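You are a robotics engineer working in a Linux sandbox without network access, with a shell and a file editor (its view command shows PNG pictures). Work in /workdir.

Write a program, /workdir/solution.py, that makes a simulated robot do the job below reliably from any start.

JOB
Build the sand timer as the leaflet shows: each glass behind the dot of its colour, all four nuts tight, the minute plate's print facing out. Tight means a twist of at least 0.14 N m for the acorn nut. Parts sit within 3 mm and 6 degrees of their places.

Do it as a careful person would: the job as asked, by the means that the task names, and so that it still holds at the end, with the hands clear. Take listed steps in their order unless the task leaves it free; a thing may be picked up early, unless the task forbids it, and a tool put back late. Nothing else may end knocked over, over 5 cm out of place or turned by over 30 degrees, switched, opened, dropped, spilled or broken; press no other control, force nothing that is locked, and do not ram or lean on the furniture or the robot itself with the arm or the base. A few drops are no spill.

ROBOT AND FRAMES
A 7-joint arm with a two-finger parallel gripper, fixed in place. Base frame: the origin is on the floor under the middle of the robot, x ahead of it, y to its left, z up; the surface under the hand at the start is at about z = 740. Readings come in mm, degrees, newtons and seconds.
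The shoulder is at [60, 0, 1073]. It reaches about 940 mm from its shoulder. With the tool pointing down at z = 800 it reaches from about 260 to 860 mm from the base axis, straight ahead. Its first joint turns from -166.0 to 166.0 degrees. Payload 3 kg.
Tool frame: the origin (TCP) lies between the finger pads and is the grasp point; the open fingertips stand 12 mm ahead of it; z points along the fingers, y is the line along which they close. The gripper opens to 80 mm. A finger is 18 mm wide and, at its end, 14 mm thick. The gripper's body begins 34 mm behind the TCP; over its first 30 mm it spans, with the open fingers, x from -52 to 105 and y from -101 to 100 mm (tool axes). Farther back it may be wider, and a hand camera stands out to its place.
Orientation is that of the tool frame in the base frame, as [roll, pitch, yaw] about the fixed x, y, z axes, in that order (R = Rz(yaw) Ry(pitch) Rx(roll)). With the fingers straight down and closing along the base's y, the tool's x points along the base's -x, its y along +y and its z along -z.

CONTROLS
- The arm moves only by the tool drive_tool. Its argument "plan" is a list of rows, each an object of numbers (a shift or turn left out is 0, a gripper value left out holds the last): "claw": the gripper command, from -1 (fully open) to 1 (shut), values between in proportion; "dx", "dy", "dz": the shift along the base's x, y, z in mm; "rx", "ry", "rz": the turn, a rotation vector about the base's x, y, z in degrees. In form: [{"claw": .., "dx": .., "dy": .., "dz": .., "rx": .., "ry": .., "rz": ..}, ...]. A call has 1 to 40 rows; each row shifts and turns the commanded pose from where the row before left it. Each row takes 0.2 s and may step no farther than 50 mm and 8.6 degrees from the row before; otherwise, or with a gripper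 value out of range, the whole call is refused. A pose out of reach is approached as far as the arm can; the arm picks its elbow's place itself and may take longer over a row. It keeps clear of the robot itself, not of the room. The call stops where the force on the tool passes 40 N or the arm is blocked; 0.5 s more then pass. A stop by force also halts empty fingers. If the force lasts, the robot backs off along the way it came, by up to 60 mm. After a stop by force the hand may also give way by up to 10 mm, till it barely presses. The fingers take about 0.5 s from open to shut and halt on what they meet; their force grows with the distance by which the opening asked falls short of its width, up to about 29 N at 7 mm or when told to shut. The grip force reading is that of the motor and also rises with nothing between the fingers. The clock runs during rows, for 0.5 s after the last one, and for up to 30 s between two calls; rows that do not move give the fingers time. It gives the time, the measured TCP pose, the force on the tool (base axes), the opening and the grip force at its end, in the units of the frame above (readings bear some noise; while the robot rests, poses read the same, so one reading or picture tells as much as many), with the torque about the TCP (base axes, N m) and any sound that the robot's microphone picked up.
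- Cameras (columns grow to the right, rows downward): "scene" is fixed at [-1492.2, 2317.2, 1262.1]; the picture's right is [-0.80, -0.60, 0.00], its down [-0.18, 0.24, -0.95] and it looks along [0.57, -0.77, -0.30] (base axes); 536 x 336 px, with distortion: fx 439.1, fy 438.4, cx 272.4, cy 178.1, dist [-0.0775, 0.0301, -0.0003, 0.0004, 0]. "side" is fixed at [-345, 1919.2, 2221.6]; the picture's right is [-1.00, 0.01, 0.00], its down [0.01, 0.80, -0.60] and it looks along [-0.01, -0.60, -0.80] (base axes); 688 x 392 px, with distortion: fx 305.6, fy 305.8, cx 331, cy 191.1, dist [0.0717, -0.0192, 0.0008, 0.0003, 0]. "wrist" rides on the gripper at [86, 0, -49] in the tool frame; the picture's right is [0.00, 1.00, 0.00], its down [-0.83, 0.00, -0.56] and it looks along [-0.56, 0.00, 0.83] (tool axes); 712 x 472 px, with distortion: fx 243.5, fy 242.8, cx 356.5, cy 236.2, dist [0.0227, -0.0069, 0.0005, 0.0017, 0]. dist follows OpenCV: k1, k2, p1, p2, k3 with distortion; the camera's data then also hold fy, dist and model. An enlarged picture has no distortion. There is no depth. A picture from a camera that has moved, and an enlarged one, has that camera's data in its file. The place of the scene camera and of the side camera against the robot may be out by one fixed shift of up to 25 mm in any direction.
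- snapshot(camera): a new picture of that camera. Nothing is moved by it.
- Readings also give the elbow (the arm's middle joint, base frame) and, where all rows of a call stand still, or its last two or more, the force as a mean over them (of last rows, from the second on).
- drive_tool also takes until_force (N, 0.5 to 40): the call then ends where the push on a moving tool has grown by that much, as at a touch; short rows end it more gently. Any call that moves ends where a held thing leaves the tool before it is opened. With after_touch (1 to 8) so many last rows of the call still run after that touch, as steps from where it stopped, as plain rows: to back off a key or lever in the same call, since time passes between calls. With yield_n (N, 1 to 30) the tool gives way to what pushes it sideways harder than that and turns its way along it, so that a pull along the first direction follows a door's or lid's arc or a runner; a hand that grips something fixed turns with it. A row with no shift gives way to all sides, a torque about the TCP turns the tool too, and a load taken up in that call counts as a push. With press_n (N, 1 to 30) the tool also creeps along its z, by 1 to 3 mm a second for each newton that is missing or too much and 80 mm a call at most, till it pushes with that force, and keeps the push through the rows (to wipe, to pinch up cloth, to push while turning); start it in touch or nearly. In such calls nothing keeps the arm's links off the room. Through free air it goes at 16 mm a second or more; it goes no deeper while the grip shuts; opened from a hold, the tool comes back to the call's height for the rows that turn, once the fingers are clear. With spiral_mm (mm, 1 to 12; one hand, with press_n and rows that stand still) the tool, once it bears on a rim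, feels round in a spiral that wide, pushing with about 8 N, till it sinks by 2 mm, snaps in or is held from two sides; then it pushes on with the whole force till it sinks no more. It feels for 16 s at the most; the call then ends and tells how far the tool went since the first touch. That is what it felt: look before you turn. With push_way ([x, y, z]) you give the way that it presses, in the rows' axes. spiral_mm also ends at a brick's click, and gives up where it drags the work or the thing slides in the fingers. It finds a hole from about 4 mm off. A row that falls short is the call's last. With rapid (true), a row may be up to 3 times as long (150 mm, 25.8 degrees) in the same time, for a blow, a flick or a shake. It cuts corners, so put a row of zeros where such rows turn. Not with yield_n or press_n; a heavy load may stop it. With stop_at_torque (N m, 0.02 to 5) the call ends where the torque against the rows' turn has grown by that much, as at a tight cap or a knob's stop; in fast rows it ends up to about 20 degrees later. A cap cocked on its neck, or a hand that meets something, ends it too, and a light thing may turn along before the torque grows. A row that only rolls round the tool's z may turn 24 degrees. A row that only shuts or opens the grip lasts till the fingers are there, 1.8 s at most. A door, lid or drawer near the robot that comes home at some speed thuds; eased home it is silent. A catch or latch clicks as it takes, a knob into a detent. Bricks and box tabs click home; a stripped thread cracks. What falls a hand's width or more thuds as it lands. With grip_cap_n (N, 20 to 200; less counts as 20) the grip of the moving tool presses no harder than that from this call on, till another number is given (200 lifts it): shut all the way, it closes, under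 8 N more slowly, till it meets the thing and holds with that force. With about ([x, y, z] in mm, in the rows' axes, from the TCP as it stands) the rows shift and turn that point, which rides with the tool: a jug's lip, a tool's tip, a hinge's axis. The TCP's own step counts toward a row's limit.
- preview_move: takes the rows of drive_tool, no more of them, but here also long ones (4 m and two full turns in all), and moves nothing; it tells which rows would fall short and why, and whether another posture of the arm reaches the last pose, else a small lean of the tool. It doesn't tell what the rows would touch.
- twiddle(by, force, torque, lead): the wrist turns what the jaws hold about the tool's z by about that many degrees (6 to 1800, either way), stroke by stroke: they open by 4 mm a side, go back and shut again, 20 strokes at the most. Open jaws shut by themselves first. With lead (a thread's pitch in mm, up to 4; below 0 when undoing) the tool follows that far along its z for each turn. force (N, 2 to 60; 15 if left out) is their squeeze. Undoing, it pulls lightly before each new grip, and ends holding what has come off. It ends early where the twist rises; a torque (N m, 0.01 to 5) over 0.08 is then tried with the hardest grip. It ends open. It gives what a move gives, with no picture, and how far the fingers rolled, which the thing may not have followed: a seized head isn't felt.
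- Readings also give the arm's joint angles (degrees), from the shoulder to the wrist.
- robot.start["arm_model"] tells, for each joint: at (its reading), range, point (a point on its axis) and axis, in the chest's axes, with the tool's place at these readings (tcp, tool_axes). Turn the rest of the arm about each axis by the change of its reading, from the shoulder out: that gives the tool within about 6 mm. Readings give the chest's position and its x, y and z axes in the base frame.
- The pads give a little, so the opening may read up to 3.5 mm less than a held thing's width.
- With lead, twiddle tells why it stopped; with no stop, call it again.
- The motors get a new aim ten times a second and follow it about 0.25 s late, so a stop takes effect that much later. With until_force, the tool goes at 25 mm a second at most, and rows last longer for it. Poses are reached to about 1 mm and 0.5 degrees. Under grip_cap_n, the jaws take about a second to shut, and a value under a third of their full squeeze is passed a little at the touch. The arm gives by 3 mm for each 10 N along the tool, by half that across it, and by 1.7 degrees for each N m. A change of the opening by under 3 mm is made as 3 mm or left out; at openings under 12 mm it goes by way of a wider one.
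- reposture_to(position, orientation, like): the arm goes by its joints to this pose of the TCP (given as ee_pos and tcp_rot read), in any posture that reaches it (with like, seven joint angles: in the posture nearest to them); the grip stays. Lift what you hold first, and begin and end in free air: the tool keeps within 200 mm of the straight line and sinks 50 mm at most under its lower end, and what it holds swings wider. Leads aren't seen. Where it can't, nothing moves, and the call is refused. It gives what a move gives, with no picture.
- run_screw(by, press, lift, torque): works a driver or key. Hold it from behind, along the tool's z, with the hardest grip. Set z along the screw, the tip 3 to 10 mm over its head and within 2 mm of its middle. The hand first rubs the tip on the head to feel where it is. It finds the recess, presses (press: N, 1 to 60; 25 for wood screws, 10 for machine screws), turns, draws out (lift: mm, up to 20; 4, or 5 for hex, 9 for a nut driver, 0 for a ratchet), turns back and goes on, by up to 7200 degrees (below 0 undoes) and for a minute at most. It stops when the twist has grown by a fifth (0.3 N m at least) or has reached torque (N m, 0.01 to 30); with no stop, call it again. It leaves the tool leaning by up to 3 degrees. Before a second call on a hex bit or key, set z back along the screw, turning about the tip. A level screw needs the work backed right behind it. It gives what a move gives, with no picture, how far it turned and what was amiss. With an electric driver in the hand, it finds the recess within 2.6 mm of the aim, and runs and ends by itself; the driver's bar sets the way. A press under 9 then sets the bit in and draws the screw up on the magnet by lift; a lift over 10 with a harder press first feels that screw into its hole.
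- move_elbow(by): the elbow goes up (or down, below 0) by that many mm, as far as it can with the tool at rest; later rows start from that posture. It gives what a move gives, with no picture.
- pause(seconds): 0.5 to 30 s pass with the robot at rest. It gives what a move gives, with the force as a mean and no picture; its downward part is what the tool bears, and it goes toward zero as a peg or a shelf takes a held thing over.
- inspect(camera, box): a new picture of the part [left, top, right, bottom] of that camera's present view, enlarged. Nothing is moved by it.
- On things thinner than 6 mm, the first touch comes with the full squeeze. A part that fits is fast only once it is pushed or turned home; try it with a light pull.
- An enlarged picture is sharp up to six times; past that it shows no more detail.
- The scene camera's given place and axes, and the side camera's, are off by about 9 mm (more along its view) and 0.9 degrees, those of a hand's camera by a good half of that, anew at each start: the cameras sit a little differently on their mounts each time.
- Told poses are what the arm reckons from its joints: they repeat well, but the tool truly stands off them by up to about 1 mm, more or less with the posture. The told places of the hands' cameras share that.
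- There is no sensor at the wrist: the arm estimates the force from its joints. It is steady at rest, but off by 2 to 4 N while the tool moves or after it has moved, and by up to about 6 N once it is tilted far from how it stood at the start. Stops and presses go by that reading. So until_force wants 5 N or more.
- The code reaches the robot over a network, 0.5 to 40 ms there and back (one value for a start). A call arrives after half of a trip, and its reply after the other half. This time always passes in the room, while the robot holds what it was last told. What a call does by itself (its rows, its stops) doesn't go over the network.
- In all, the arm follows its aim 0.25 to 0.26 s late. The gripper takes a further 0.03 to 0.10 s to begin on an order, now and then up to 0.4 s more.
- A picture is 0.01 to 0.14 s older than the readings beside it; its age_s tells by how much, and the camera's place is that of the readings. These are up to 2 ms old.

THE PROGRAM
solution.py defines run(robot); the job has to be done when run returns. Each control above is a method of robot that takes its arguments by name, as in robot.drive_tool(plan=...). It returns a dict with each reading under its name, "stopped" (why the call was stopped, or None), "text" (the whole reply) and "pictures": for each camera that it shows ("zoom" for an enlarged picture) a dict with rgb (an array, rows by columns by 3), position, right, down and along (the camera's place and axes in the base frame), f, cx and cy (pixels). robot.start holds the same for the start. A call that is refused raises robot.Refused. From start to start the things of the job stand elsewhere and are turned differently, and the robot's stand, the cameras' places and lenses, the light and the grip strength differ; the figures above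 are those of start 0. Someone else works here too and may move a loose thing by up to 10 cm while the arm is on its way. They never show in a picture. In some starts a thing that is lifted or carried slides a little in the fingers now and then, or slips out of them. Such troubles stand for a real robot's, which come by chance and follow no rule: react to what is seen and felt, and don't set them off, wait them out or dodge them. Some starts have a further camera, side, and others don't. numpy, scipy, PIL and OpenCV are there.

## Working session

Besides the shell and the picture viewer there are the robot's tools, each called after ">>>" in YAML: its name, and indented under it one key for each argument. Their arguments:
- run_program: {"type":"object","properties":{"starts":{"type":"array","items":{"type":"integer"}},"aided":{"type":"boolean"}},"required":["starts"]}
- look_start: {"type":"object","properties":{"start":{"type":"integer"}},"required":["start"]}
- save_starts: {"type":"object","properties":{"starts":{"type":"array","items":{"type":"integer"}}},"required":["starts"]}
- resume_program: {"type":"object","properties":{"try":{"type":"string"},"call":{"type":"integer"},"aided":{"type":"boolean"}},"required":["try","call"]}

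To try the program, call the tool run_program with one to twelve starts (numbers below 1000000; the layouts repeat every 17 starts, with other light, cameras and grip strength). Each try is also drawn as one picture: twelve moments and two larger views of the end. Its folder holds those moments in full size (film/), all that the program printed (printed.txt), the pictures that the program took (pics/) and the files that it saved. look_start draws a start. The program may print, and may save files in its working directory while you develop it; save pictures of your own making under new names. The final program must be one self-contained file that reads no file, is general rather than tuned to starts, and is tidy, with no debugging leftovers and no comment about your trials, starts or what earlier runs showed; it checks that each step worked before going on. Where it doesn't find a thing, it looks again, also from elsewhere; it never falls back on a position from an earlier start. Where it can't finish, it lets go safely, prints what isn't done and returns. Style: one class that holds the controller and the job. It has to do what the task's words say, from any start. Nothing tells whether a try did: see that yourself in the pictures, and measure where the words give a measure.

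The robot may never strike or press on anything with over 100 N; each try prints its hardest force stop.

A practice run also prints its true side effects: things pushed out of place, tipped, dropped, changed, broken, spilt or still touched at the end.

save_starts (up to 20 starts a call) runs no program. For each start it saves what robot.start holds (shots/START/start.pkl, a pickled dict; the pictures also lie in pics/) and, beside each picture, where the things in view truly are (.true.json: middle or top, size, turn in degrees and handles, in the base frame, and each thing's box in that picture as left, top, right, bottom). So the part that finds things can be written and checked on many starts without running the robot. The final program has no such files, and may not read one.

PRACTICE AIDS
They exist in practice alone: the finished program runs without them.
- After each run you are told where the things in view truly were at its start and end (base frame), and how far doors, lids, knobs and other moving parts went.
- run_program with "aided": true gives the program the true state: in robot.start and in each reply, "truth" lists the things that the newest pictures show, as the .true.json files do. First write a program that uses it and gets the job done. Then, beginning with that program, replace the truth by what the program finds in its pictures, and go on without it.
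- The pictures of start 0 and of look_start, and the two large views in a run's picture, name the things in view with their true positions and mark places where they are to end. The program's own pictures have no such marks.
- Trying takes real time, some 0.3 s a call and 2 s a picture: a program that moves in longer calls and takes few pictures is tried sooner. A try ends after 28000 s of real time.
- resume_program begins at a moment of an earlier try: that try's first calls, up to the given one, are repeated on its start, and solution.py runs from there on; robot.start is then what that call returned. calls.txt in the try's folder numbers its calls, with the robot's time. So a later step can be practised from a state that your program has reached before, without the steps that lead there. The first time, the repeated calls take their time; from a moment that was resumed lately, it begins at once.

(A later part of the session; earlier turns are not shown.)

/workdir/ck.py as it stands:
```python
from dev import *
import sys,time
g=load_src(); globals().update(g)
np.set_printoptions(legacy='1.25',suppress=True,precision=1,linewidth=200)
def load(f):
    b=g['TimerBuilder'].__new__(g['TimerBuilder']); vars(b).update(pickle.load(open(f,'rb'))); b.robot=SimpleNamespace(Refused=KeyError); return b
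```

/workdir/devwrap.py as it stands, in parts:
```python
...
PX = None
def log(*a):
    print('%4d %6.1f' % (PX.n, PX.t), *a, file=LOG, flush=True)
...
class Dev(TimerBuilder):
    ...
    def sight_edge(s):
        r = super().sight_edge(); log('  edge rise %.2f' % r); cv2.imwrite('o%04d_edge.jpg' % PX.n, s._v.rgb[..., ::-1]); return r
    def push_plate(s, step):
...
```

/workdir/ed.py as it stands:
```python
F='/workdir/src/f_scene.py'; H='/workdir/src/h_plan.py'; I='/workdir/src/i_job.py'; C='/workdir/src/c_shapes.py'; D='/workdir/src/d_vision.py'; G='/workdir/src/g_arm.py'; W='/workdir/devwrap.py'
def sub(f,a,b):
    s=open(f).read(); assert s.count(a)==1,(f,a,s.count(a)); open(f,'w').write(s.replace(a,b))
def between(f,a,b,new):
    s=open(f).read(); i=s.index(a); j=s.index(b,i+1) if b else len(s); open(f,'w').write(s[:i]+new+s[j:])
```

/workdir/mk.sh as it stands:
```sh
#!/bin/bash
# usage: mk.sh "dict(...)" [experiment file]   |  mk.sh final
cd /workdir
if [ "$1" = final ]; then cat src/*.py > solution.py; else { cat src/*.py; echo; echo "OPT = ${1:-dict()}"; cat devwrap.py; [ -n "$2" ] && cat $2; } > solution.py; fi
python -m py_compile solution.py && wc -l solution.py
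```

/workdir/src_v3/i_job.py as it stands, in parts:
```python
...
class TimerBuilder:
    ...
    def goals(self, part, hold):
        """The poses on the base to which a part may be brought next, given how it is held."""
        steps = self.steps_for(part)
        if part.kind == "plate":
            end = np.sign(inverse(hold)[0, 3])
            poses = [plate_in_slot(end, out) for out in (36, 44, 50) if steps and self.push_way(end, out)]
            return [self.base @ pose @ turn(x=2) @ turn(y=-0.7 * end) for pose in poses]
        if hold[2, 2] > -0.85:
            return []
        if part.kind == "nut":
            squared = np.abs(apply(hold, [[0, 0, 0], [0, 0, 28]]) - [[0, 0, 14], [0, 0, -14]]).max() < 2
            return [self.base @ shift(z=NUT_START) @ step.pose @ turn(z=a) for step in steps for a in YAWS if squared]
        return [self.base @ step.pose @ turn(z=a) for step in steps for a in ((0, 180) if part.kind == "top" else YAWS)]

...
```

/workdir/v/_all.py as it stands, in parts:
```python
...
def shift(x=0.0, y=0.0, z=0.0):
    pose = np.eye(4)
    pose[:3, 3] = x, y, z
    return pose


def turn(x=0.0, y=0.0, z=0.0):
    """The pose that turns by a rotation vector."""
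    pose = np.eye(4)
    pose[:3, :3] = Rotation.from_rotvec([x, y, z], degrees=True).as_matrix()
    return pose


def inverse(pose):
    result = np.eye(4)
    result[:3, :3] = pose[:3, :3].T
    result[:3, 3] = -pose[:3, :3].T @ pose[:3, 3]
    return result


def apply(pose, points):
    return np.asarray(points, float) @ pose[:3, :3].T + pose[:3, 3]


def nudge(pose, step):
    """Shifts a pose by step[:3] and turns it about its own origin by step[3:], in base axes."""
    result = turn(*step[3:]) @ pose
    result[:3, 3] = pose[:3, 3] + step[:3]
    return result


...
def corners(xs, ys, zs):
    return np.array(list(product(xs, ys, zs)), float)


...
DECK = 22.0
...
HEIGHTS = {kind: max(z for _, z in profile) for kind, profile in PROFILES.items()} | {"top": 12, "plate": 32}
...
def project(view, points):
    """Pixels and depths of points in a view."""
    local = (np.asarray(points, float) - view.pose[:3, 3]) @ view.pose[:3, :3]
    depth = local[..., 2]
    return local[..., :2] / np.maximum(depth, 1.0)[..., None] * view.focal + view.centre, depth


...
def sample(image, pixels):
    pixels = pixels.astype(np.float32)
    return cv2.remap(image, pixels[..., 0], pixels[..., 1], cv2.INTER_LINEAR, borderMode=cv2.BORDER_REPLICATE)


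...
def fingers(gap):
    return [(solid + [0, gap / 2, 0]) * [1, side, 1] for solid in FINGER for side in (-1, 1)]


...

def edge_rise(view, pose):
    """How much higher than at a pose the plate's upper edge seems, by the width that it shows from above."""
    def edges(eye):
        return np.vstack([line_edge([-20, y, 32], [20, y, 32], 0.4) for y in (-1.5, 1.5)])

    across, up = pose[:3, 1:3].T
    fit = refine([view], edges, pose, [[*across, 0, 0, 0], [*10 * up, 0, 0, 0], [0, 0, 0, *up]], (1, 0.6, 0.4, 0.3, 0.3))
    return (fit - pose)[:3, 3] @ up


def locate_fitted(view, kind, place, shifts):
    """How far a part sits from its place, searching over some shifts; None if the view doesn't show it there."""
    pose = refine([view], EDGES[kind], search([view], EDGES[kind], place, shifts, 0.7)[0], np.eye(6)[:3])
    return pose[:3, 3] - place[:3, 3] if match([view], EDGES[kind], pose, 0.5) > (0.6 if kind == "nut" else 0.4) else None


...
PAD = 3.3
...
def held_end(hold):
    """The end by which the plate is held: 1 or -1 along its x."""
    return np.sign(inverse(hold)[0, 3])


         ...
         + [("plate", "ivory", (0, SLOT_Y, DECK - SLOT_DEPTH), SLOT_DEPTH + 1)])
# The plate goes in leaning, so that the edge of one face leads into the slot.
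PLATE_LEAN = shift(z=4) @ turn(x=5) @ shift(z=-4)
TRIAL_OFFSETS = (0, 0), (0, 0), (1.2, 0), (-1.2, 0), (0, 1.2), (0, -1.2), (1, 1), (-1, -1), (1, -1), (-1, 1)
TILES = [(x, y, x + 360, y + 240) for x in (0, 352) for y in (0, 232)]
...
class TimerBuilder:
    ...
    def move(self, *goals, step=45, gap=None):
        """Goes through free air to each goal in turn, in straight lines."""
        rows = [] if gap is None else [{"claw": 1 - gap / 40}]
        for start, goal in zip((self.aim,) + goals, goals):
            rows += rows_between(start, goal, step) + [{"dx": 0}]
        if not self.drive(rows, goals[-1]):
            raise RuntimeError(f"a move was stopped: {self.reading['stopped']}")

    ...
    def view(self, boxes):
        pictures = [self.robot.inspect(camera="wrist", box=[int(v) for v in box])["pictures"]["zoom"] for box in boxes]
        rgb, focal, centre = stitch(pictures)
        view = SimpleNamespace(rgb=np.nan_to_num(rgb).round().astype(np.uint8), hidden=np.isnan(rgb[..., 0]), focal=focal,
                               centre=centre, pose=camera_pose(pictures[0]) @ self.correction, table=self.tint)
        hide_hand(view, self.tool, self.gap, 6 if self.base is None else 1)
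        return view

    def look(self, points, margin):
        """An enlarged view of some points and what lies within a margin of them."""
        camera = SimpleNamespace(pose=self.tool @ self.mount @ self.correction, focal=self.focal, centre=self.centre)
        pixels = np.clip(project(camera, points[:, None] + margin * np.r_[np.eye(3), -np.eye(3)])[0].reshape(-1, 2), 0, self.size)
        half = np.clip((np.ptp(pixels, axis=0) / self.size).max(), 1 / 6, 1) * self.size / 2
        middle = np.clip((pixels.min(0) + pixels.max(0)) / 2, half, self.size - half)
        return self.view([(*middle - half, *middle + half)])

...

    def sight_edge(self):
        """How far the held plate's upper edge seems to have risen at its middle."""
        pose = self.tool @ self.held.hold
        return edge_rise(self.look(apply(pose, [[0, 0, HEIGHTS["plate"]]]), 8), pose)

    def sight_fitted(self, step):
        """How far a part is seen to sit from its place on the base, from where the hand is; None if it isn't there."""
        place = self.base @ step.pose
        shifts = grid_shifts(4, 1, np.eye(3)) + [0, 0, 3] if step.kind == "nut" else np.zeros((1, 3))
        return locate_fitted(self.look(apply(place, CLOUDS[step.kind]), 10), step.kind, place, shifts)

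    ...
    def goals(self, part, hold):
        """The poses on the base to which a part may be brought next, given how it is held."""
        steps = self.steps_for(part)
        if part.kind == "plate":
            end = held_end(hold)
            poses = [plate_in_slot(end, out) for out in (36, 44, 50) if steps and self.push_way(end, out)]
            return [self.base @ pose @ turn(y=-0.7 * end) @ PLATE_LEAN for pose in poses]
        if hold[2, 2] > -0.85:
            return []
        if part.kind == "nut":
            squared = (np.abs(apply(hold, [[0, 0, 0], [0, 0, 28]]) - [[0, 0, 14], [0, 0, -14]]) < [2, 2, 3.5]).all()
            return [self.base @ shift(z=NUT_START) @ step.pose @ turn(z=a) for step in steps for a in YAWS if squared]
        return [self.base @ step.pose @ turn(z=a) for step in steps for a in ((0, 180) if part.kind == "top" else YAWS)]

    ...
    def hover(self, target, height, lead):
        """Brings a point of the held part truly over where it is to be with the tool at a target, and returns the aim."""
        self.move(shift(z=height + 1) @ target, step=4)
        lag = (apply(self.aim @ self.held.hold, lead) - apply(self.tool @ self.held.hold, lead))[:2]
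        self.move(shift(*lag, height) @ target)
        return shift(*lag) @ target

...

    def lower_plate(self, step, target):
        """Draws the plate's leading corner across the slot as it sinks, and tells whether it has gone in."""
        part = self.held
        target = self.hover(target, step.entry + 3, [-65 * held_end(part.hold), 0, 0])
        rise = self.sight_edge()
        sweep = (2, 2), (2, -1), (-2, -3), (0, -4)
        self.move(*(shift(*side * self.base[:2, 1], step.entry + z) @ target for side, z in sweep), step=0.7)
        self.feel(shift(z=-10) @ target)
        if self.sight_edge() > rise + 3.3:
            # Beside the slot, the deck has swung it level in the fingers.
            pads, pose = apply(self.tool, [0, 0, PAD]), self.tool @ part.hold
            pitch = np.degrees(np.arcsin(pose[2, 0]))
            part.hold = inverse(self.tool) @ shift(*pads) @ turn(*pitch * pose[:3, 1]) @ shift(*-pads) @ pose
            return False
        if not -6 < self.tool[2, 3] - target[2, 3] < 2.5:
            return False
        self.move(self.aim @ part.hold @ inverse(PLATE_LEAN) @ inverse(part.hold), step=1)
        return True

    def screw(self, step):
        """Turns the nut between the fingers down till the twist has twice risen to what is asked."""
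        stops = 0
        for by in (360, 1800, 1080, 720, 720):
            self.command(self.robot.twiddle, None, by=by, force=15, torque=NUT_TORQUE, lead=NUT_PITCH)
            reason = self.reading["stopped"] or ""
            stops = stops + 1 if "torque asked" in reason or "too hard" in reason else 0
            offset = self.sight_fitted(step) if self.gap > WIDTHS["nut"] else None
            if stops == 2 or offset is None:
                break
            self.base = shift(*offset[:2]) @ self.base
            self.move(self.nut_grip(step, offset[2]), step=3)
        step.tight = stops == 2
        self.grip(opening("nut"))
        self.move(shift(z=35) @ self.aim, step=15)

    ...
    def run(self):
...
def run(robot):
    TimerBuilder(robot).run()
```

>>> run_program:
  starts: [157,162,164,137,139,145]
  aided: true

```text
start 157: the program ran to its end; ended at 270 s after 183 calls; force stops 0; side effects: timer plate is still touched; picture: runs/030_start157/film.png
truly, at the start (base frame, mm): timer base middle [596.0, 95.0, 808.0], turned -90.0 degrees; cork seat middle [580.0, 275.0, 750.0], turned -3.0 degrees; blue sand glass middle [725.0, 271.0, 793.0], turned 99.0 degrees; steel cap middle [689.0, 461.0, 753.0], turned -18.0 degrees; cork seat middle [598.0, 514.0, 750.0], turned -179.0 degrees; yellow sand glass middle [735.0, 201.0, 793.0], turned 99.0 degrees; steel cap middle [610.0, 330.0, 753.0], turned -23.0 degrees; cork seat middle [471.0, 112.0, 750.0], turned -6.0 degrees; red sand glass middle [830.0, 437.0, 787.0], turned -12.0 degrees; steel cap middle [402.0, 216.0, 753.0], turned 45.0 degrees; spindle middle [758.0, -162.0, 796.0], turned 80.0 degrees; spindle middle [748.0, -221.0, 796.0], turned 80.0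 degrees; spindle middle [738.0, -280.0, 796.0], turned 80.0 degrees; spindle middle [728.0, -339.0, 796.0], turned 80.0 degrees; timer top middle [639.0, -255.0, 764.0], turned 96.0 degrees; minute plate middle [742.0, 38.0, 761.0], turned -67.0 degrees
truly, at the end (base frame, mm): timer base middle [596.0, 95.0, 808.0], turned -90.0 degrees; blue sand glass middle [725.0, 271.0, 793.0], turned 99.0 degrees; cork seat middle [598.0, 514.0, 750.0], turned -179.0 degrees; yellow sand glass middle [735.0, 201.0, 793.0], turned 99.0 degrees; cork seat middle [471.0, 112.0, 750.0], turned -6.0 degrees; red sand glass middle [830.0, 437.0, 787.0], turned -12.0 degrees; spindle middle [758.0, -162.0, 796.0], turned 80.0 degrees; spindle middle [748.0, -221.0, 796.0], turned 80.0 degrees; spindle middle [738.0, -280.0, 796.0], turned 80.0 degrees; spindle middle [728.0, -339.0, 796.0], turned 80.0 degrees; timer top middle [639.0, -255.0, 764.0], turned 96.0 degrees; minute plate middle [550.0, 46.0, 799.0], turned -90.0 degrees; slotted block middle [743.0, 39.0, 747.0], turned -67.0 degrees; peg board middle [691.0, -242.0, 760.0], turned -100.0 degrees; holder block middle [725.0, 271.0, 750.0], turned -81.0 degrees; timer leaflet middle [926.0, -66.0, 873.0], turned -89.0 degrees
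T 0 0 foot 756.0 756.0 skew 1.80 far 3.3 M 0.22 give 0.62 inhand 0.01 base [ 0.3  0.1 -0. ] 85
T -1.2 0 foot 756.0 756.0 skew 2.15 far 2.3 M 0.31 give 0.30 inhand 0.04 base [-0.1  0.   0. ] 97
T 0 4 foot 756.0 755.0 skew 1.47 far 1.2 M 0.21 give 0.29 inhand 0.70 base [0. 0. 0.] 109
T 1.2 0 foot 756.0 756.0 skew 1.79 far 3.9 M 0.22 give 0.59 inhand 0.07 base [ 0.  -0.  -0.1] 121
T -1.2 4 foot 756.0 756.0 skew 1.17 far 0.3 M 0.14 give 0.38 inhand 0.94 base [-0.  -0.2  0. ] 133
T 1.2 4 foot 756.0 756.0 skew 0.64 far 0.6 M 0.28 give 0.47 inhand 1.41 base [ 0.4 -0.   0.1] 145
T -4.5 0 foot 762.0 762.0 skew 2.55 far 1.0 M 0.12 give 0.09 inhand -0.14 base [-0.  -0.2  0. ] 157
T 0 0 foot 757.0 757.0 skew 2.20 far 2.9 M 0.18 give 0.26 inhand 0.03 base [-0.1  0.1  0. ] 169
T 0 4 foot 758.0 757.0 skew 1.11 far 0.7 M 0.13 give 0.21 inhand 1.15 base [ 0.2  0.1 -0. ] 181
done 18/19 sim 270 real 440 cpu 29

start 162: the program ran to its end; ended at 310 s after 200 calls; force stops 0; side effects: timer plate is still touched; picture: runs/030_start162/film.png
truly, at the start (base frame, mm): timer base middle [656.0, -17.0, 808.0], turned -95.0 degrees; cork seat middle [603.0, 155.0, 750.0], turned -39.0 degrees; blue sand glass middle [731.0, 256.0, 793.0], turned 125.0 degrees; steel cap middle [440.0, 118.0, 753.0], turned 158.0 degrees; cork seat middle [518.0, 230.0, 750.0], turned -119.0 degrees; yellow sand glass middle [771.0, 198.0, 793.0], turned 125.0 degrees; steel cap middle [504.0, 129.0, 753.0], turned 45.0 degrees; cork seat middle [523.0, -18.0, 750.0], turned -31.0 degrees; red sand glass middle [691.0, 314.0, 793.0], turned 125.0 degrees; steel cap middle [479.0, 282.0, 753.0], turned -9.0 degrees; spindle middle [751.0, -224.0, 796.0], turned 95.0 degrees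; spindle middle [756.0, -283.0, 796.0], turned 95.0 degrees; spindle middle [761.0, -343.0, 796.0], turned 95.0 degrees; spindle middle [766.0, -403.0, 796.0], turned 95.0 degrees; timer top middle [681.0, -320.0, 764.0], turned -85.0 degrees; minute plate middle [764.0, -69.0, 761.0], turned -96.0 degrees
truly, at the end (base frame, mm): timer base middle [656.0, -17.0, 808.0], turned -95.0 degrees; blue sand glass middle [731.0, 256.0, 793.0], turned 125.0 degrees; yellow sand glass middle [771.0, 198.0, 793.0], turned 125.0 degrees; cork seat middle [523.0, -18.0, 750.0], turned -31.0 degrees; red sand glass middle [691.0, 314.0, 793.0], turned 125.0 degrees; spindle middle [355.0, 284.0, 788.0], turned 134.0 degrees; spindle middle [756.0, -283.0, 796.0], turned 95.0 degrees; spindle middle [761.0, -343.0, 796.0], turned 95.0 degrees; spindle middle [766.0, -403.0, 796.0], turned 95.0 degrees; timer top middle [681.0, -320.0, 764.0], turned -85.0 degrees; minute plate middle [606.0, -61.0, 798.0], turned -95.0 degrees; acorn nut middle [512.0, -128.0, 754.0], turned 111.0 degrees; acorn nut middle [519.0, -237.0, 750.0], turned -125.0 degrees; acorn nut middle [525.0, -286.0, 754.0], turned 114.0 degrees; slotted block middle [764.0, -69.0, 747.0], turned -97.0 degrees; peg board middle [707.0, -318.0, 760.0], turned -85.0 degrees
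T -1.2 4 foot 762.0 762.0 skew 2.40 far 3.2 M 0.05 give 0.16 inhand 0.03 base [ 0.4 -0.3  0.1] 102
T 0 0 foot 755.0 755.0 skew 2.39 far 3.1 M 0.17 give 0.17 inhand -0.10 base [ 0.2 -0.1 -0. ] 114
T 1.2 0 foot 756.0 756.0 skew 1.88 far 3.3 M 0.14 give 0.43 inhand 0.18 base [0.1 0.  0. ] 126
T 1.2 4 foot 755.0 755.0 skew 3.57 far 5.4 M 0.24 give 0.39 inhand -1.35 base [ 0.3 -0.   0. ] 138
T -1.2 0 foot 755.0 755.0 skew 1.69 far 1.6 M 0.38 give 0.58 inhand 0.26 base [ 0.1 -0.1  0. ] 150
T 0 4 foot 755.0 755.0 skew 3.34 far 5.8 M 0.22 give 0.43 inhand -1.23 base [ 0.2  0.2 -0. ] 162
T 4.5 0 foot 762.0 762.0 skew 2.30 far 9.1 M -0.06 give 0.25 inhand -0.03 base [-0.1 -0.1  0. ] 174
T 0 0 foot 757.0 757.0 skew 1.90 far 2.7 M 0.17 give 0.47 inhand 0.05 base [-0.4 -0.1 -0. ] 186
T 0 4 foot 757.0 756.0 skew 3.22 far 5.4 M 0.20 give 0.49 inhand -1.12 base [-0.1 -0.2  0. ] 198
done 18/19 sim 310 real 525 cpu 92

start 164: the program ran to its end; ended at 272 s after 180 calls; force stops 0; side effects: timer plate is still touched; picture: runs/030_start164/film.png
truly, at the start (base frame, mm): timer base middle [429.0, 37.0, 808.0], turned -11.0 degrees; cork seat middle [589.0, 368.0, 750.0], turned 78.0 degrees; blue sand glass middle [700.0, 301.0, 793.0], turned 86.0 degrees; steel cap middle [458.0, 146.0, 753.0], turned 5.0 degrees; cork seat middle [715.0, 74.0, 750.0], turned 75.0 degrees; yellow sand glass middle [694.0, 231.0, 793.0], turned 86.0 degrees; steel cap middle [396.0, 148.0, 753.0], turned 68.0 degrees; cork seat middle [595.0, 120.0, 750.0], turned 92.0 degrees; red sand glass middle [705.0, 371.0, 793.0], turned 86.0 degrees; spindle middle [780.0, -150.0, 796.0], turned 86.0 degrees; spindle middle [776.0, -210.0, 796.0], turned 86.0 degrees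; spindle middle [772.0, -270.0, 796.0], turned 86.0 degrees; spindle middle [768.0, -330.0, 796.0], turned 86.0 degrees; timer top middle [697.0, -235.0, 764.0], turned -94.0 degrees; minute plate middle [785.0, 101.0, 761.0], turned -89.0 degrees; acorn nut middle [597.0, -3.0, 750.0], turned 49.0 degrees
truly, at the end (base frame, mm): timer base middle [429.0, 37.0, 808.0], turned -11.0 degrees; cork seat middle [589.0, 368.0, 750.0], turned 78.0 degrees; blue sand glass middle [700.0, 301.0, 793.0], turned 86.0 degrees; steel cap middle [458.0, 146.0, 753.0], turned 5.0 degrees; yellow sand glass middle [694.0, 231.0, 793.0], turned 86.0 degrees; steel cap middle [396.0, 148.0, 753.0], turned 68.0 degrees; cork seat middle [595.0, 120.0, 750.0], turned 92.0 degrees; red sand glass middle [705.0, 371.0, 793.0], turned 86.0 degrees; spindle middle [780.0, -150.0, 796.0], turned 86.0 degrees; spindle middle [776.0, -210.0, 796.0], turned 86.0 degrees; spindle middle [772.0, -270.0, 796.0], turned 86.0 degrees; spindle middle [768.0, -330.0, 796.0], turned 86.0 degrees; timer top middle [697.0, -235.0, 764.0], turned -94.0 degrees; minute plate middle [467.0, -18.0, 799.0], turned -11.0 degrees; acorn nut middle [597.0, -3.0, 750.0], turned 49.0 degrees; acorn nut middle [511.0, -138.0, 750.0], turned -103.0 degrees
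T 0 0 foot 757.0 757.0 skew 2.30 far 4.0 M 0.17 give 0.24 inhand -0.06 base [0.1 0.  0. ] 82
T 1.2 4 foot 758.0 757.0 skew 0.52 far 1.2 M 0.20 give 0.32 inhand 1.56 base [ 0.  0. -0.] 94
T -1.2 0 foot 757.0 757.0 skew 2.07 far 2.5 M 0.19 give 0.23 inhand 0.16 base [-0.2  0.2 -0. ] 106
T 0 4 foot 758.0 757.0 skew 0.65 far 0.6 M 0.09 give 0.28 inhand 1.48 base [ 0.2  0.  -0. ] 118
T 1.2 0 foot 757.0 757.0 skew 2.25 far 4.6 M 0.16 give 0.23 inhand -0.03 base [-0.  0.  0.] 130
T -1.2 4 foot 757.0 756.0 skew 0.70 far 0.0 M 0.17 give 0.11 inhand 1.64 base [-0.  -0.2 -0. ] 142
T -4.5 0 foot 762.0 761.0 skew 2.50 far 0.1 M -0.01 give -0.01 inhand -0.02 base [ 0.  -0.1 -0.1] 154
T 0 0 foot 758.0 758.0 skew 1.85 far 1.0 M 0.13 give 0.24 inhand 0.24 base [ 0.4  1.  -0.2] 166
T 0 4 foot 758.0 757.0 skew 0.90 far 0.9 M 0.21 give 0.17 inhand 1.39 base [0.  0.1 0. ] 178
done 18/19 sim 272 real 436 cpu 29

start 137: the program ran to its end; ended at 268 s after 183 calls; force stops 0; side effects: timer plate is still touched; picture: runs/030_start137/film.png
truly, at the start (base frame, mm): timer base middle [646.0, 38.0, 808.0], turned -99.0 degrees; cork seat middle [446.0, 65.0, 750.0], turned -165.0 degrees; blue sand glass middle [686.0, 285.0, 793.0], turned 75.0 degrees; steel cap middle [534.0, 192.0, 753.0], turned -13.0 degrees; cork seat middle [458.0, 446.0, 750.0], turned 51.0 degrees; yellow sand glass middle [668.0, 217.0, 793.0], turned 75.0 degrees; steel cap middle [698.0, 462.0, 753.0], turned -86.0 degrees; cork seat middle [500.0, 258.0, 750.0], turned -62.0 degrees; red sand glass middle [705.0, 353.0, 793.0], turned 75.0 degrees; steel cap middle [826.0, 343.0, 753.0], turned -173.0 degrees; spindle middle [747.0, -236.0, 796.0], turned 87.0 degrees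; spindle middle [744.0, -296.0, 796.0], turned 87.0 degrees; spindle middle [740.0, -356.0, 796.0], turned 87.0 degrees; spindle middle [737.0, -416.0, 796.0], turned 87.0 degrees; timer top middle [650.0, -353.0, 764.0], turned 90.0 degrees; minute plate middle [763.0, 72.0, 761.0], turned -86.0 degrees
truly, at the end (base frame, mm): timer base middle [646.0, 38.0, 808.0], turned -99.0 degrees; cork seat middle [446.0, 65.0, 750.0], turned -165.0 degrees; blue sand glass middle [686.0, 285.0, 793.0], turned 75.0 degrees; steel cap middle [534.0, 192.0, 753.0], turned -13.0 degrees; cork seat middle [458.0, 446.0, 750.0], turned 51.0 degrees; yellow sand glass middle [668.0, 217.0, 793.0], turned 75.0 degrees; steel cap middle [698.0, 462.0, 753.0], turned -86.0 degrees; cork seat middle [500.0, 258.0, 750.0], turned -62.0 degrees; red sand glass middle [705.0, 353.0, 793.0], turned 75.0 degrees; steel cap middle [826.0, 343.0, 753.0], turned -173.0 degrees; spindle middle [747.0, -236.0, 796.0], turned 87.0 degrees; spindle middle [744.0, -296.0, 796.0], turned 87.0 degrees; spindle middle [740.0, -356.0, 796.0], turned 87.0 degrees; spindle middle [737.0, -416.0, 796.0], turned 87.0 degrees; timer top middle [650.0, -353.0, 764.0], turned 90.0 degrees; minute plate middle [607.0, 92.0, 799.0], turned -99.0 degrees
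T -1.2 0 foot 755.0 755.0 skew 2.19 far 2.5 M 0.21 give 0.35 inhand 0.07 base [-0.1 -0.1 -0.1] 85
T 0 0 foot 755.0 755.0 skew 2.78 far 3.8 M 0.33 give 0.03 inhand -0.23 base [ 0.   0.1 -0.1] 97
T 1.2 0 foot 755.0 754.0 skew 2.02 far 4.3 M 0.18 give 0.48 inhand 0.03 base [ 0.  -0.1 -0. ] 109
T 1.2 4 foot 755.0 755.0 skew 2.24 far 4.6 M 0.07 give 0.52 inhand -0.12 base [ 0.2 -0.1 -0.2] 121
T 0 4 foot 755.0 754.0 skew 2.34 far 4.6 M 0.18 give 0.28 inhand -0.03 base [-0.  -0.1 -0.1] 133
T -1.2 4 foot 755.0 755.0 skew 0.94 far 0.0 M 0.13 give 0.25 inhand 1.38 base [ 0.3 -0.1 -0.1] 145
T 4.5 0 foot 762.0 762.0 skew 2.06 far 6.9 M 0.12 give -0.04 inhand 0.57 base [-0.  -0.1 -0.1] 157
T 0 0 foot 758.0 758.0 skew 2.49 far 4.1 M 0.35 give 0.24 inhand -0.18 base [ 0.  -0.1 -0.1] 169
T 0 4 foot 758.0 757.0 skew 2.58 far 4.1 M 0.24 give 0.28 inhand -0.27 base [ 0.2  0.  -0.1] 181
done 18/19 sim 268 real 445 cpu 31

start 139: the program ran to its end; ended at 273 s after 183 calls; force stops 0; side effects: timer plate is still touched; picture: runs/030_start139/film.png
truly, at the start (base frame, mm): timer base middle [519.0, 35.0, 808.0], turned -15.0 degrees; cork seat middle [634.0, 387.0, 750.0], turned 111.0 degrees; blue sand glass middle [752.0, 327.0, 793.0], turned 88.0 degrees; steel cap middle [567.0, 282.0, 753.0], turned 61.0 degrees; cork seat middle [442.0, 184.0, 750.0], turned 61.0 degrees; yellow sand glass middle [750.0, 257.0, 793.0], turned 88.0 degrees; steel cap middle [507.0, 404.0, 753.0], turned 117.0 degrees; cork seat middle [512.0, 263.0, 750.0], turned 122.0 degrees; red sand glass middle [754.0, 397.0, 793.0], turned 88.0 degrees; steel cap middle [628.0, 194.0, 753.0], turned -142.0 degrees; spindle middle [791.0, -101.0, 796.0], turned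 90.0 degrees; spindle middle [791.0, -161.0, 796.0], turned 90.0 degrees; spindle middle [790.0, -221.0, 796.0], turned 90.0 degrees; spindle middle [790.0, -281.0, 796.0], turned 90.0 degrees; timer top middle [713.0, -191.0, 764.0], turned -90.0 degrees; minute plate middle [759.0, 82.0, 761.0], turned -103.0 degrees
truly, at the end (base frame, mm): timer base middle [519.0, 35.0, 808.0], turned -15.0 degrees; cork seat middle [634.0, 387.0, 750.0], turned 111.0 degrees; blue sand glass middle [752.0, 327.0, 793.0], turned 88.0 degrees; steel cap middle [567.0, 282.0, 753.0], turned 61.0 degrees; cork seat middle [442.0, 184.0, 750.0], turned 61.0 degrees; yellow sand glass middle [750.0, 257.0, 793.0], turned 88.0 degrees; steel cap middle [507.0, 404.0, 753.0], turned 117.0 degrees; cork seat middle [512.0, 263.0, 750.0], turned 122.0 degrees; red sand glass middle [754.0, 397.0, 793.0], turned 88.0 degrees; steel cap middle [628.0, 194.0, 753.0], turned -142.0 degrees; spindle middle [791.0, -101.0, 796.0], turned 90.0 degrees; spindle middle [791.0, -161.0, 796.0], turned 90.0 degrees; spindle middle [790.0, -221.0, 796.0], turned 90.0 degrees; spindle middle [790.0, -281.0, 796.0], turned 90.0 degrees; timer top middle [713.0, -191.0, 764.0], turned -90.0 degrees; minute plate middle [554.0, -23.0, 799.0], turned -15.0 degrees
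T 0 0 foot 756.0 756.0 skew 2.06 far 3.7 M 0.42 give 0.44 inhand 0.00 base [-0.1 -0.1  0. ] 85
T -1.2 4 foot 756.0 755.0 skew 0.53 far 0.3 M 0.13 give 0.19 inhand 1.70 base [-0.1 -0.  -0. ] 97
T 0 4 foot 756.0 756.0 skew 0.24 far 0.8 M 0.19 give 0.63 inhand 1.55 base [-0.  -0.2 -0. ] 109
T 1.2 0 foot 762.0 762.0 skew 2.44 far 7.5 M -0.03 give 0.01 inhand 0.08 base [ 0.1 -0.3  0. ] 121
T -1.2 0 foot 762.0 762.0 skew 2.40 far 3.6 M 0.01 give -0.01 inhand 0.14 base [-0.1 -0.5  0. ] 133
T 1.2 4 foot 757.0 757.0 skew 0.87 far 2.1 M 0.26 give 0.40 inhand 1.18 base [ 0.4 -0.2 -0. ] 145
T 4.5 0 foot 762.0 762.0 skew 2.29 far 8.7 M 0.01 give 0.18 inhand 0.04 base [-0.   0.1  0. ] 157
T 0 0 foot 758.0 758.0 skew 2.07 far 3.9 M 0.22 give 0.47 inhand -0.03 base [-0.   0.2  0.1] 169
T 0 4 foot 757.0 758.0 skew 0.85 far 1.3 M 0.37 give 0.49 inhand 1.12 base [ 0.3 -0.  -0. ] 181
done 18/19 sim 273 real 454 cpu 32

start 145: the program ran to its end; ended at 120 s after 90 calls; force stops 0; side effects: none; picture: runs/030_start145/film.png
truly, at the start (base frame, mm): timer base middle [656.0, -17.0, 808.0], turned -95.0 degrees; cork seat middle [603.0, 155.0, 750.0], turned -39.0 degrees; blue sand glass middle [731.0, 256.0, 793.0], turned 125.0 degrees; steel cap middle [440.0, 118.0, 753.0], turned 158.0 degrees; cork seat middle [518.0, 230.0, 750.0], turned -119.0 degrees; yellow sand glass middle [771.0, 198.0, 793.0], turned 125.0 degrees; steel cap middle [504.0, 129.0, 753.0], turned 45.0 degrees; cork seat middle [523.0, -18.0, 750.0], turned -31.0 degrees; red sand glass middle [691.0, 314.0, 793.0], turned 125.0 degrees; steel cap middle [479.0, 282.0, 753.0], turned -9.0 degrees; spindle middle [751.0, -224.0, 796.0], turned 95.0 degrees; spindle middle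 [756.0, -283.0, 796.0], turned 95.0 degrees; spindle middle [761.0, -343.0, 796.0], turned 95.0 degrees; spindle middle [766.0, -403.0, 796.0], turned 95.0 degrees; timer top middle [681.0, -320.0, 764.0], turned -85.0 degrees; minute plate middle [764.0, -69.0, 761.0], turned -96.0 degrees
truly, at the end (base frame, mm): timer base middle [656.0, -17.0, 808.0], turned -95.0 degrees; cork seat middle [603.0, 155.0, 750.0], turned -39.0 degrees; blue sand glass middle [731.0, 256.0, 793.0], turned 125.0 degrees; steel cap middle [440.0, 118.0, 753.0], turned 158.0 degrees; cork seat middle [518.0, 230.0, 750.0], turned -119.0 degrees; yellow sand glass middle [771.0, 198.0, 793.0], turned 125.0 degrees; steel cap middle [504.0, 129.0, 753.0], turned 45.0 degrees; cork seat middle [523.0, -18.0, 750.0], turned -31.0 degrees; red sand glass middle [691.0, 314.0, 793.0], turned 125.0 degrees; steel cap middle [479.0, 282.0, 753.0], turned -9.0 degrees; spindle middle [355.0, 283.0, 788.0], turned 134.0 degrees; spindle middle [756.0, -283.0, 796.0], turned 95.0 degrees; spindle middle [761.0, -343.0, 796.0], turned 95.0 degrees; spindle middle [766.0, -403.0, 796.0], turned 95.0 degrees; timer top middle [681.0, -320.0, 764.0], turned -85.0 degrees; minute plate middle [753.0, -136.0, 754.0], turned -88.0 degrees
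Trouble: the plate has slipped out of the fingers
done 18/19 sim 120 real 241 cpu 89
```

```bash
cd /workdir; cat > t34.py <<'EOF'
from ck import *
import glob,re,os
rows=[]
for s,calls in ((157,(85,109,157)),(162,(102,114,162))):
    d='runs/030_start%d/'%s
    for c in calls:
        fs=sorted(glob.glob(d+'v*.pkl')); ns=[int(f[-8:-4]) for f in fs]
        i=ns.index(c)
        for f in (fs[i-2],fs[i]):
            v=pickle.load(open(f,'rb'))['view']
            im=cv2.resize(v.rgb[...,::-1],(400,265)); cv2.putText(im,'%d %s'%(s,f[-8:-4]),(3,14),0,.5,(0,0,255)); cv2.line(im,(200,0),(200,265),(0,255,0)); rows.append(im)
cv2.imwrite('/tmp/m.jpg',np.vstack([np.hstack(rows[i:i+4]) for i in range(0,12,4)]))
EOF
python t34.py
```

```text
(no output)
```

View /tmp/m.jpg

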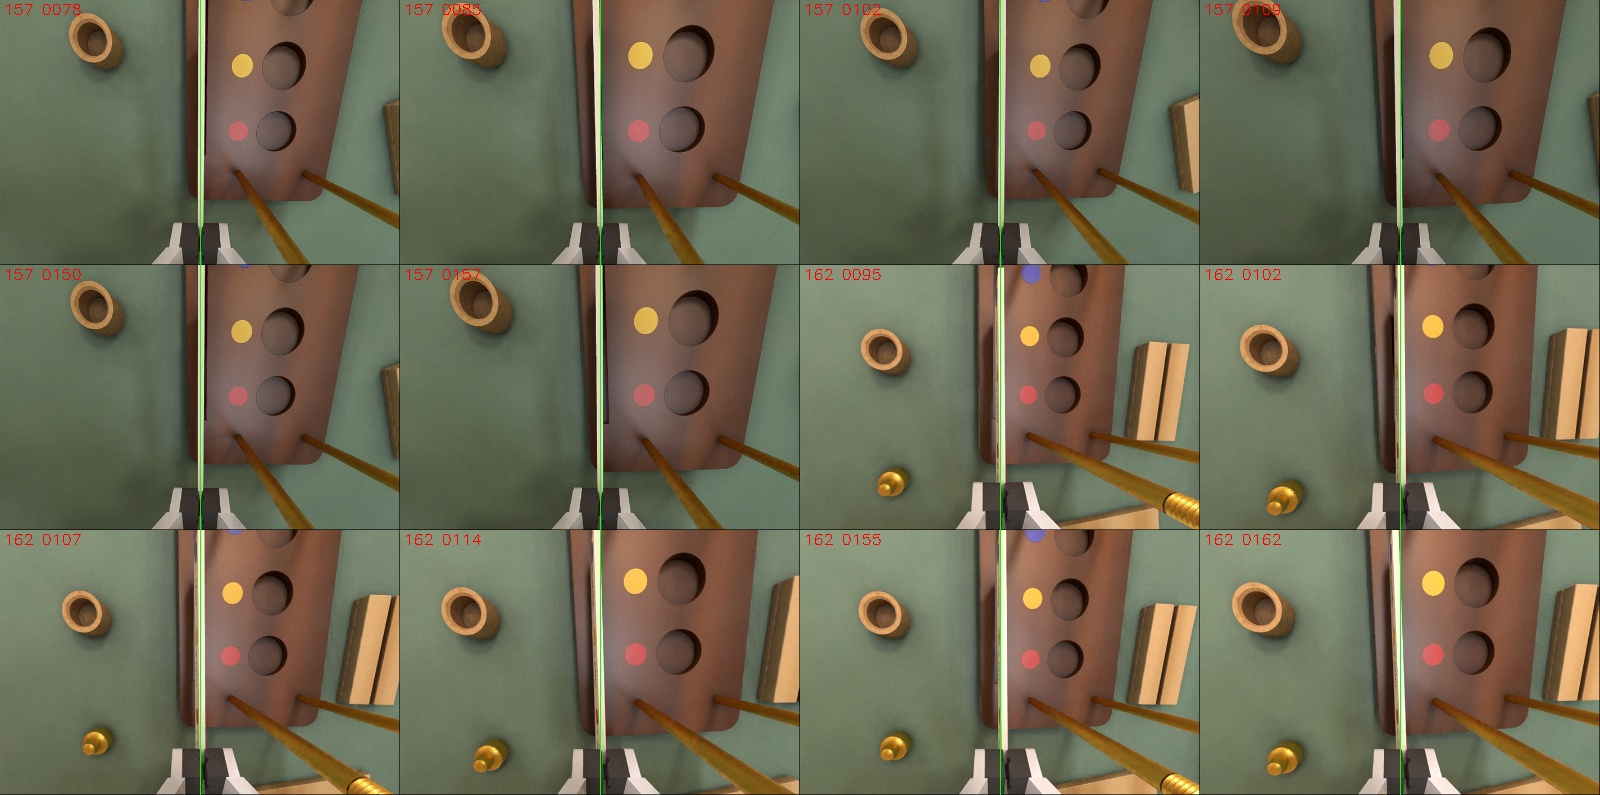

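```bash
cd /workdir; python - <<'EOF'
from ed import *
sub(I,'''# The plate goes in leaning, so that the edge of one face leads into the slot.
PLATE_LEAN = shift(z=4) @ turn(x=5) @ shift(z=-4)
''','''# The path of the plate's leading corner: how far beside the slot, and how high over the deck.
WEAVE = (4, 1.5), (4, -1), (-4, -2), (4, -3), (-3, -4), (2, -5), (-2, -6), (1.5, -6.8), (-1.5, -7.5), (0, -8)
''')
sub(I,' @ turn(y=-0.7 * end) @ PLATE_LEAN for pose',' @ turn(y=-0.7 * end) for pose')
between(I,'    def sight_edge(self):','    def sight_fitted','''    def sight_edge(self):
        """How far the held plate's free end is seen to be turned aside in the fingers."""
        pose = self.tool @ self.held.hold @ shift(-20 * held_end(self.held.hold), 0, HEIGHTS["plate"])
        return bright_strip(self.look(pose[None, :3, 3], 12), pose)

''')
between(I,'    def lower_plate(self','    def screw(','''    def lower_plate(self, step, target):
        """Weaves the plate's leading corner across the slot as it sinks, and tells whether it has gone in."""
        part, end = self.held, held_end(self.held.hold)
        corner = [-65 * end, 0, 0]
        target = self.hover(target, step.entry + 3, corner)
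        rise = self.table + DECK - apply(target @ part.hold, corner)[2]
        self.move(*(shift(*side * self.base[:2, 1], rise + z) @ target for side, z in WEAVE), step=0.7)
        # The slot holds the plate back when the hand turns.
        straight, before = self.aim, self.sight_edge()
        self.move(nudge(straight, [0, 0, 0, 0, 0, -3 * end]))
        caught = self.sight_edge() < before - 1.2
        self.move(straight)
        if not caught:
            # The deck has swung it up in the fingers.
            pads, pitch = shift(z=PAD), np.degrees(WEAVE[-1][1] / 124)
            part.hold = pads @ turn(*-end * pitch * part.hold[:3, 1]) @ inverse(pads) @ part.hold
        return caught

''')
between(F,'def edge_rise(','def locate_fitted','''def bright_strip(view, pose):
    """Where, along a pose's y, a view shows the middle of a bright strip that runs along its x."""
    across = np.arange(-8, 8.1, 0.2)
    pixels = project(view, apply(pose, corners(np.arange(-10, 11), across, (0,))))[0].reshape(-1, len(across), 2)
    light = sample(view.rgb, pixels).min(2).mean(0)
    return across[light >= (light.min() + light.max()) / 2].mean()


''')
sub(W,"log('  edge rise %.2f' % r)","log('  edge %.2f' % r, [t['foot_top_z'] for t in PX.truth or [] if 'plate' in t['name']])")
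EOF
cat > exp19.py <<'EOF'
def plate_only(b):
    for s in b.steps[:-1]: s.done = True
    real = b.scene
    def scene(without=(), timer=True):
        for s in b.steps[:-1]: s.placed = True
        try: return real(without, timer)
        finally:
            for s in b.steps[:-1]: s.placed = False
    b.scene = scene
    b.plan_shifting = lambda: None
def experiment(b):
    plate_only(b)
    def tp(): return [t for t in PX.truth if 'plate' in t['name']][0]
    rl = b.lower_plate; offs = list(np.random.permutation([-2.2, -1.2, 0, 1.2, 2.2])) + [np.random.choice([-6.5, 6.5]), 0, 0, 0, 0]
    es = []; se = b.sight_edge
    def sight_edge(): es.append(se()); return es[-1]
    b.sight_edge = sight_edge
    def lower_plate(step, target):
        o = offs.pop(0) if offs else 0
        r = rl(step, shift(*o * b.base[:2, 1]) @ target)
        print('T', o, 'foot', tp()['foot_top_z'][0], r, '%.2f %.2f' % (es[-2], es[-1] - es[-2]), end=' | ')
        return r and len(offs) < 4
    b.lower_plate = lower_plate
    b.run()
EOF
./mk.sh "dict(save=True, troubles=3)" exp19.py
```

```text
2082 solution.py
```

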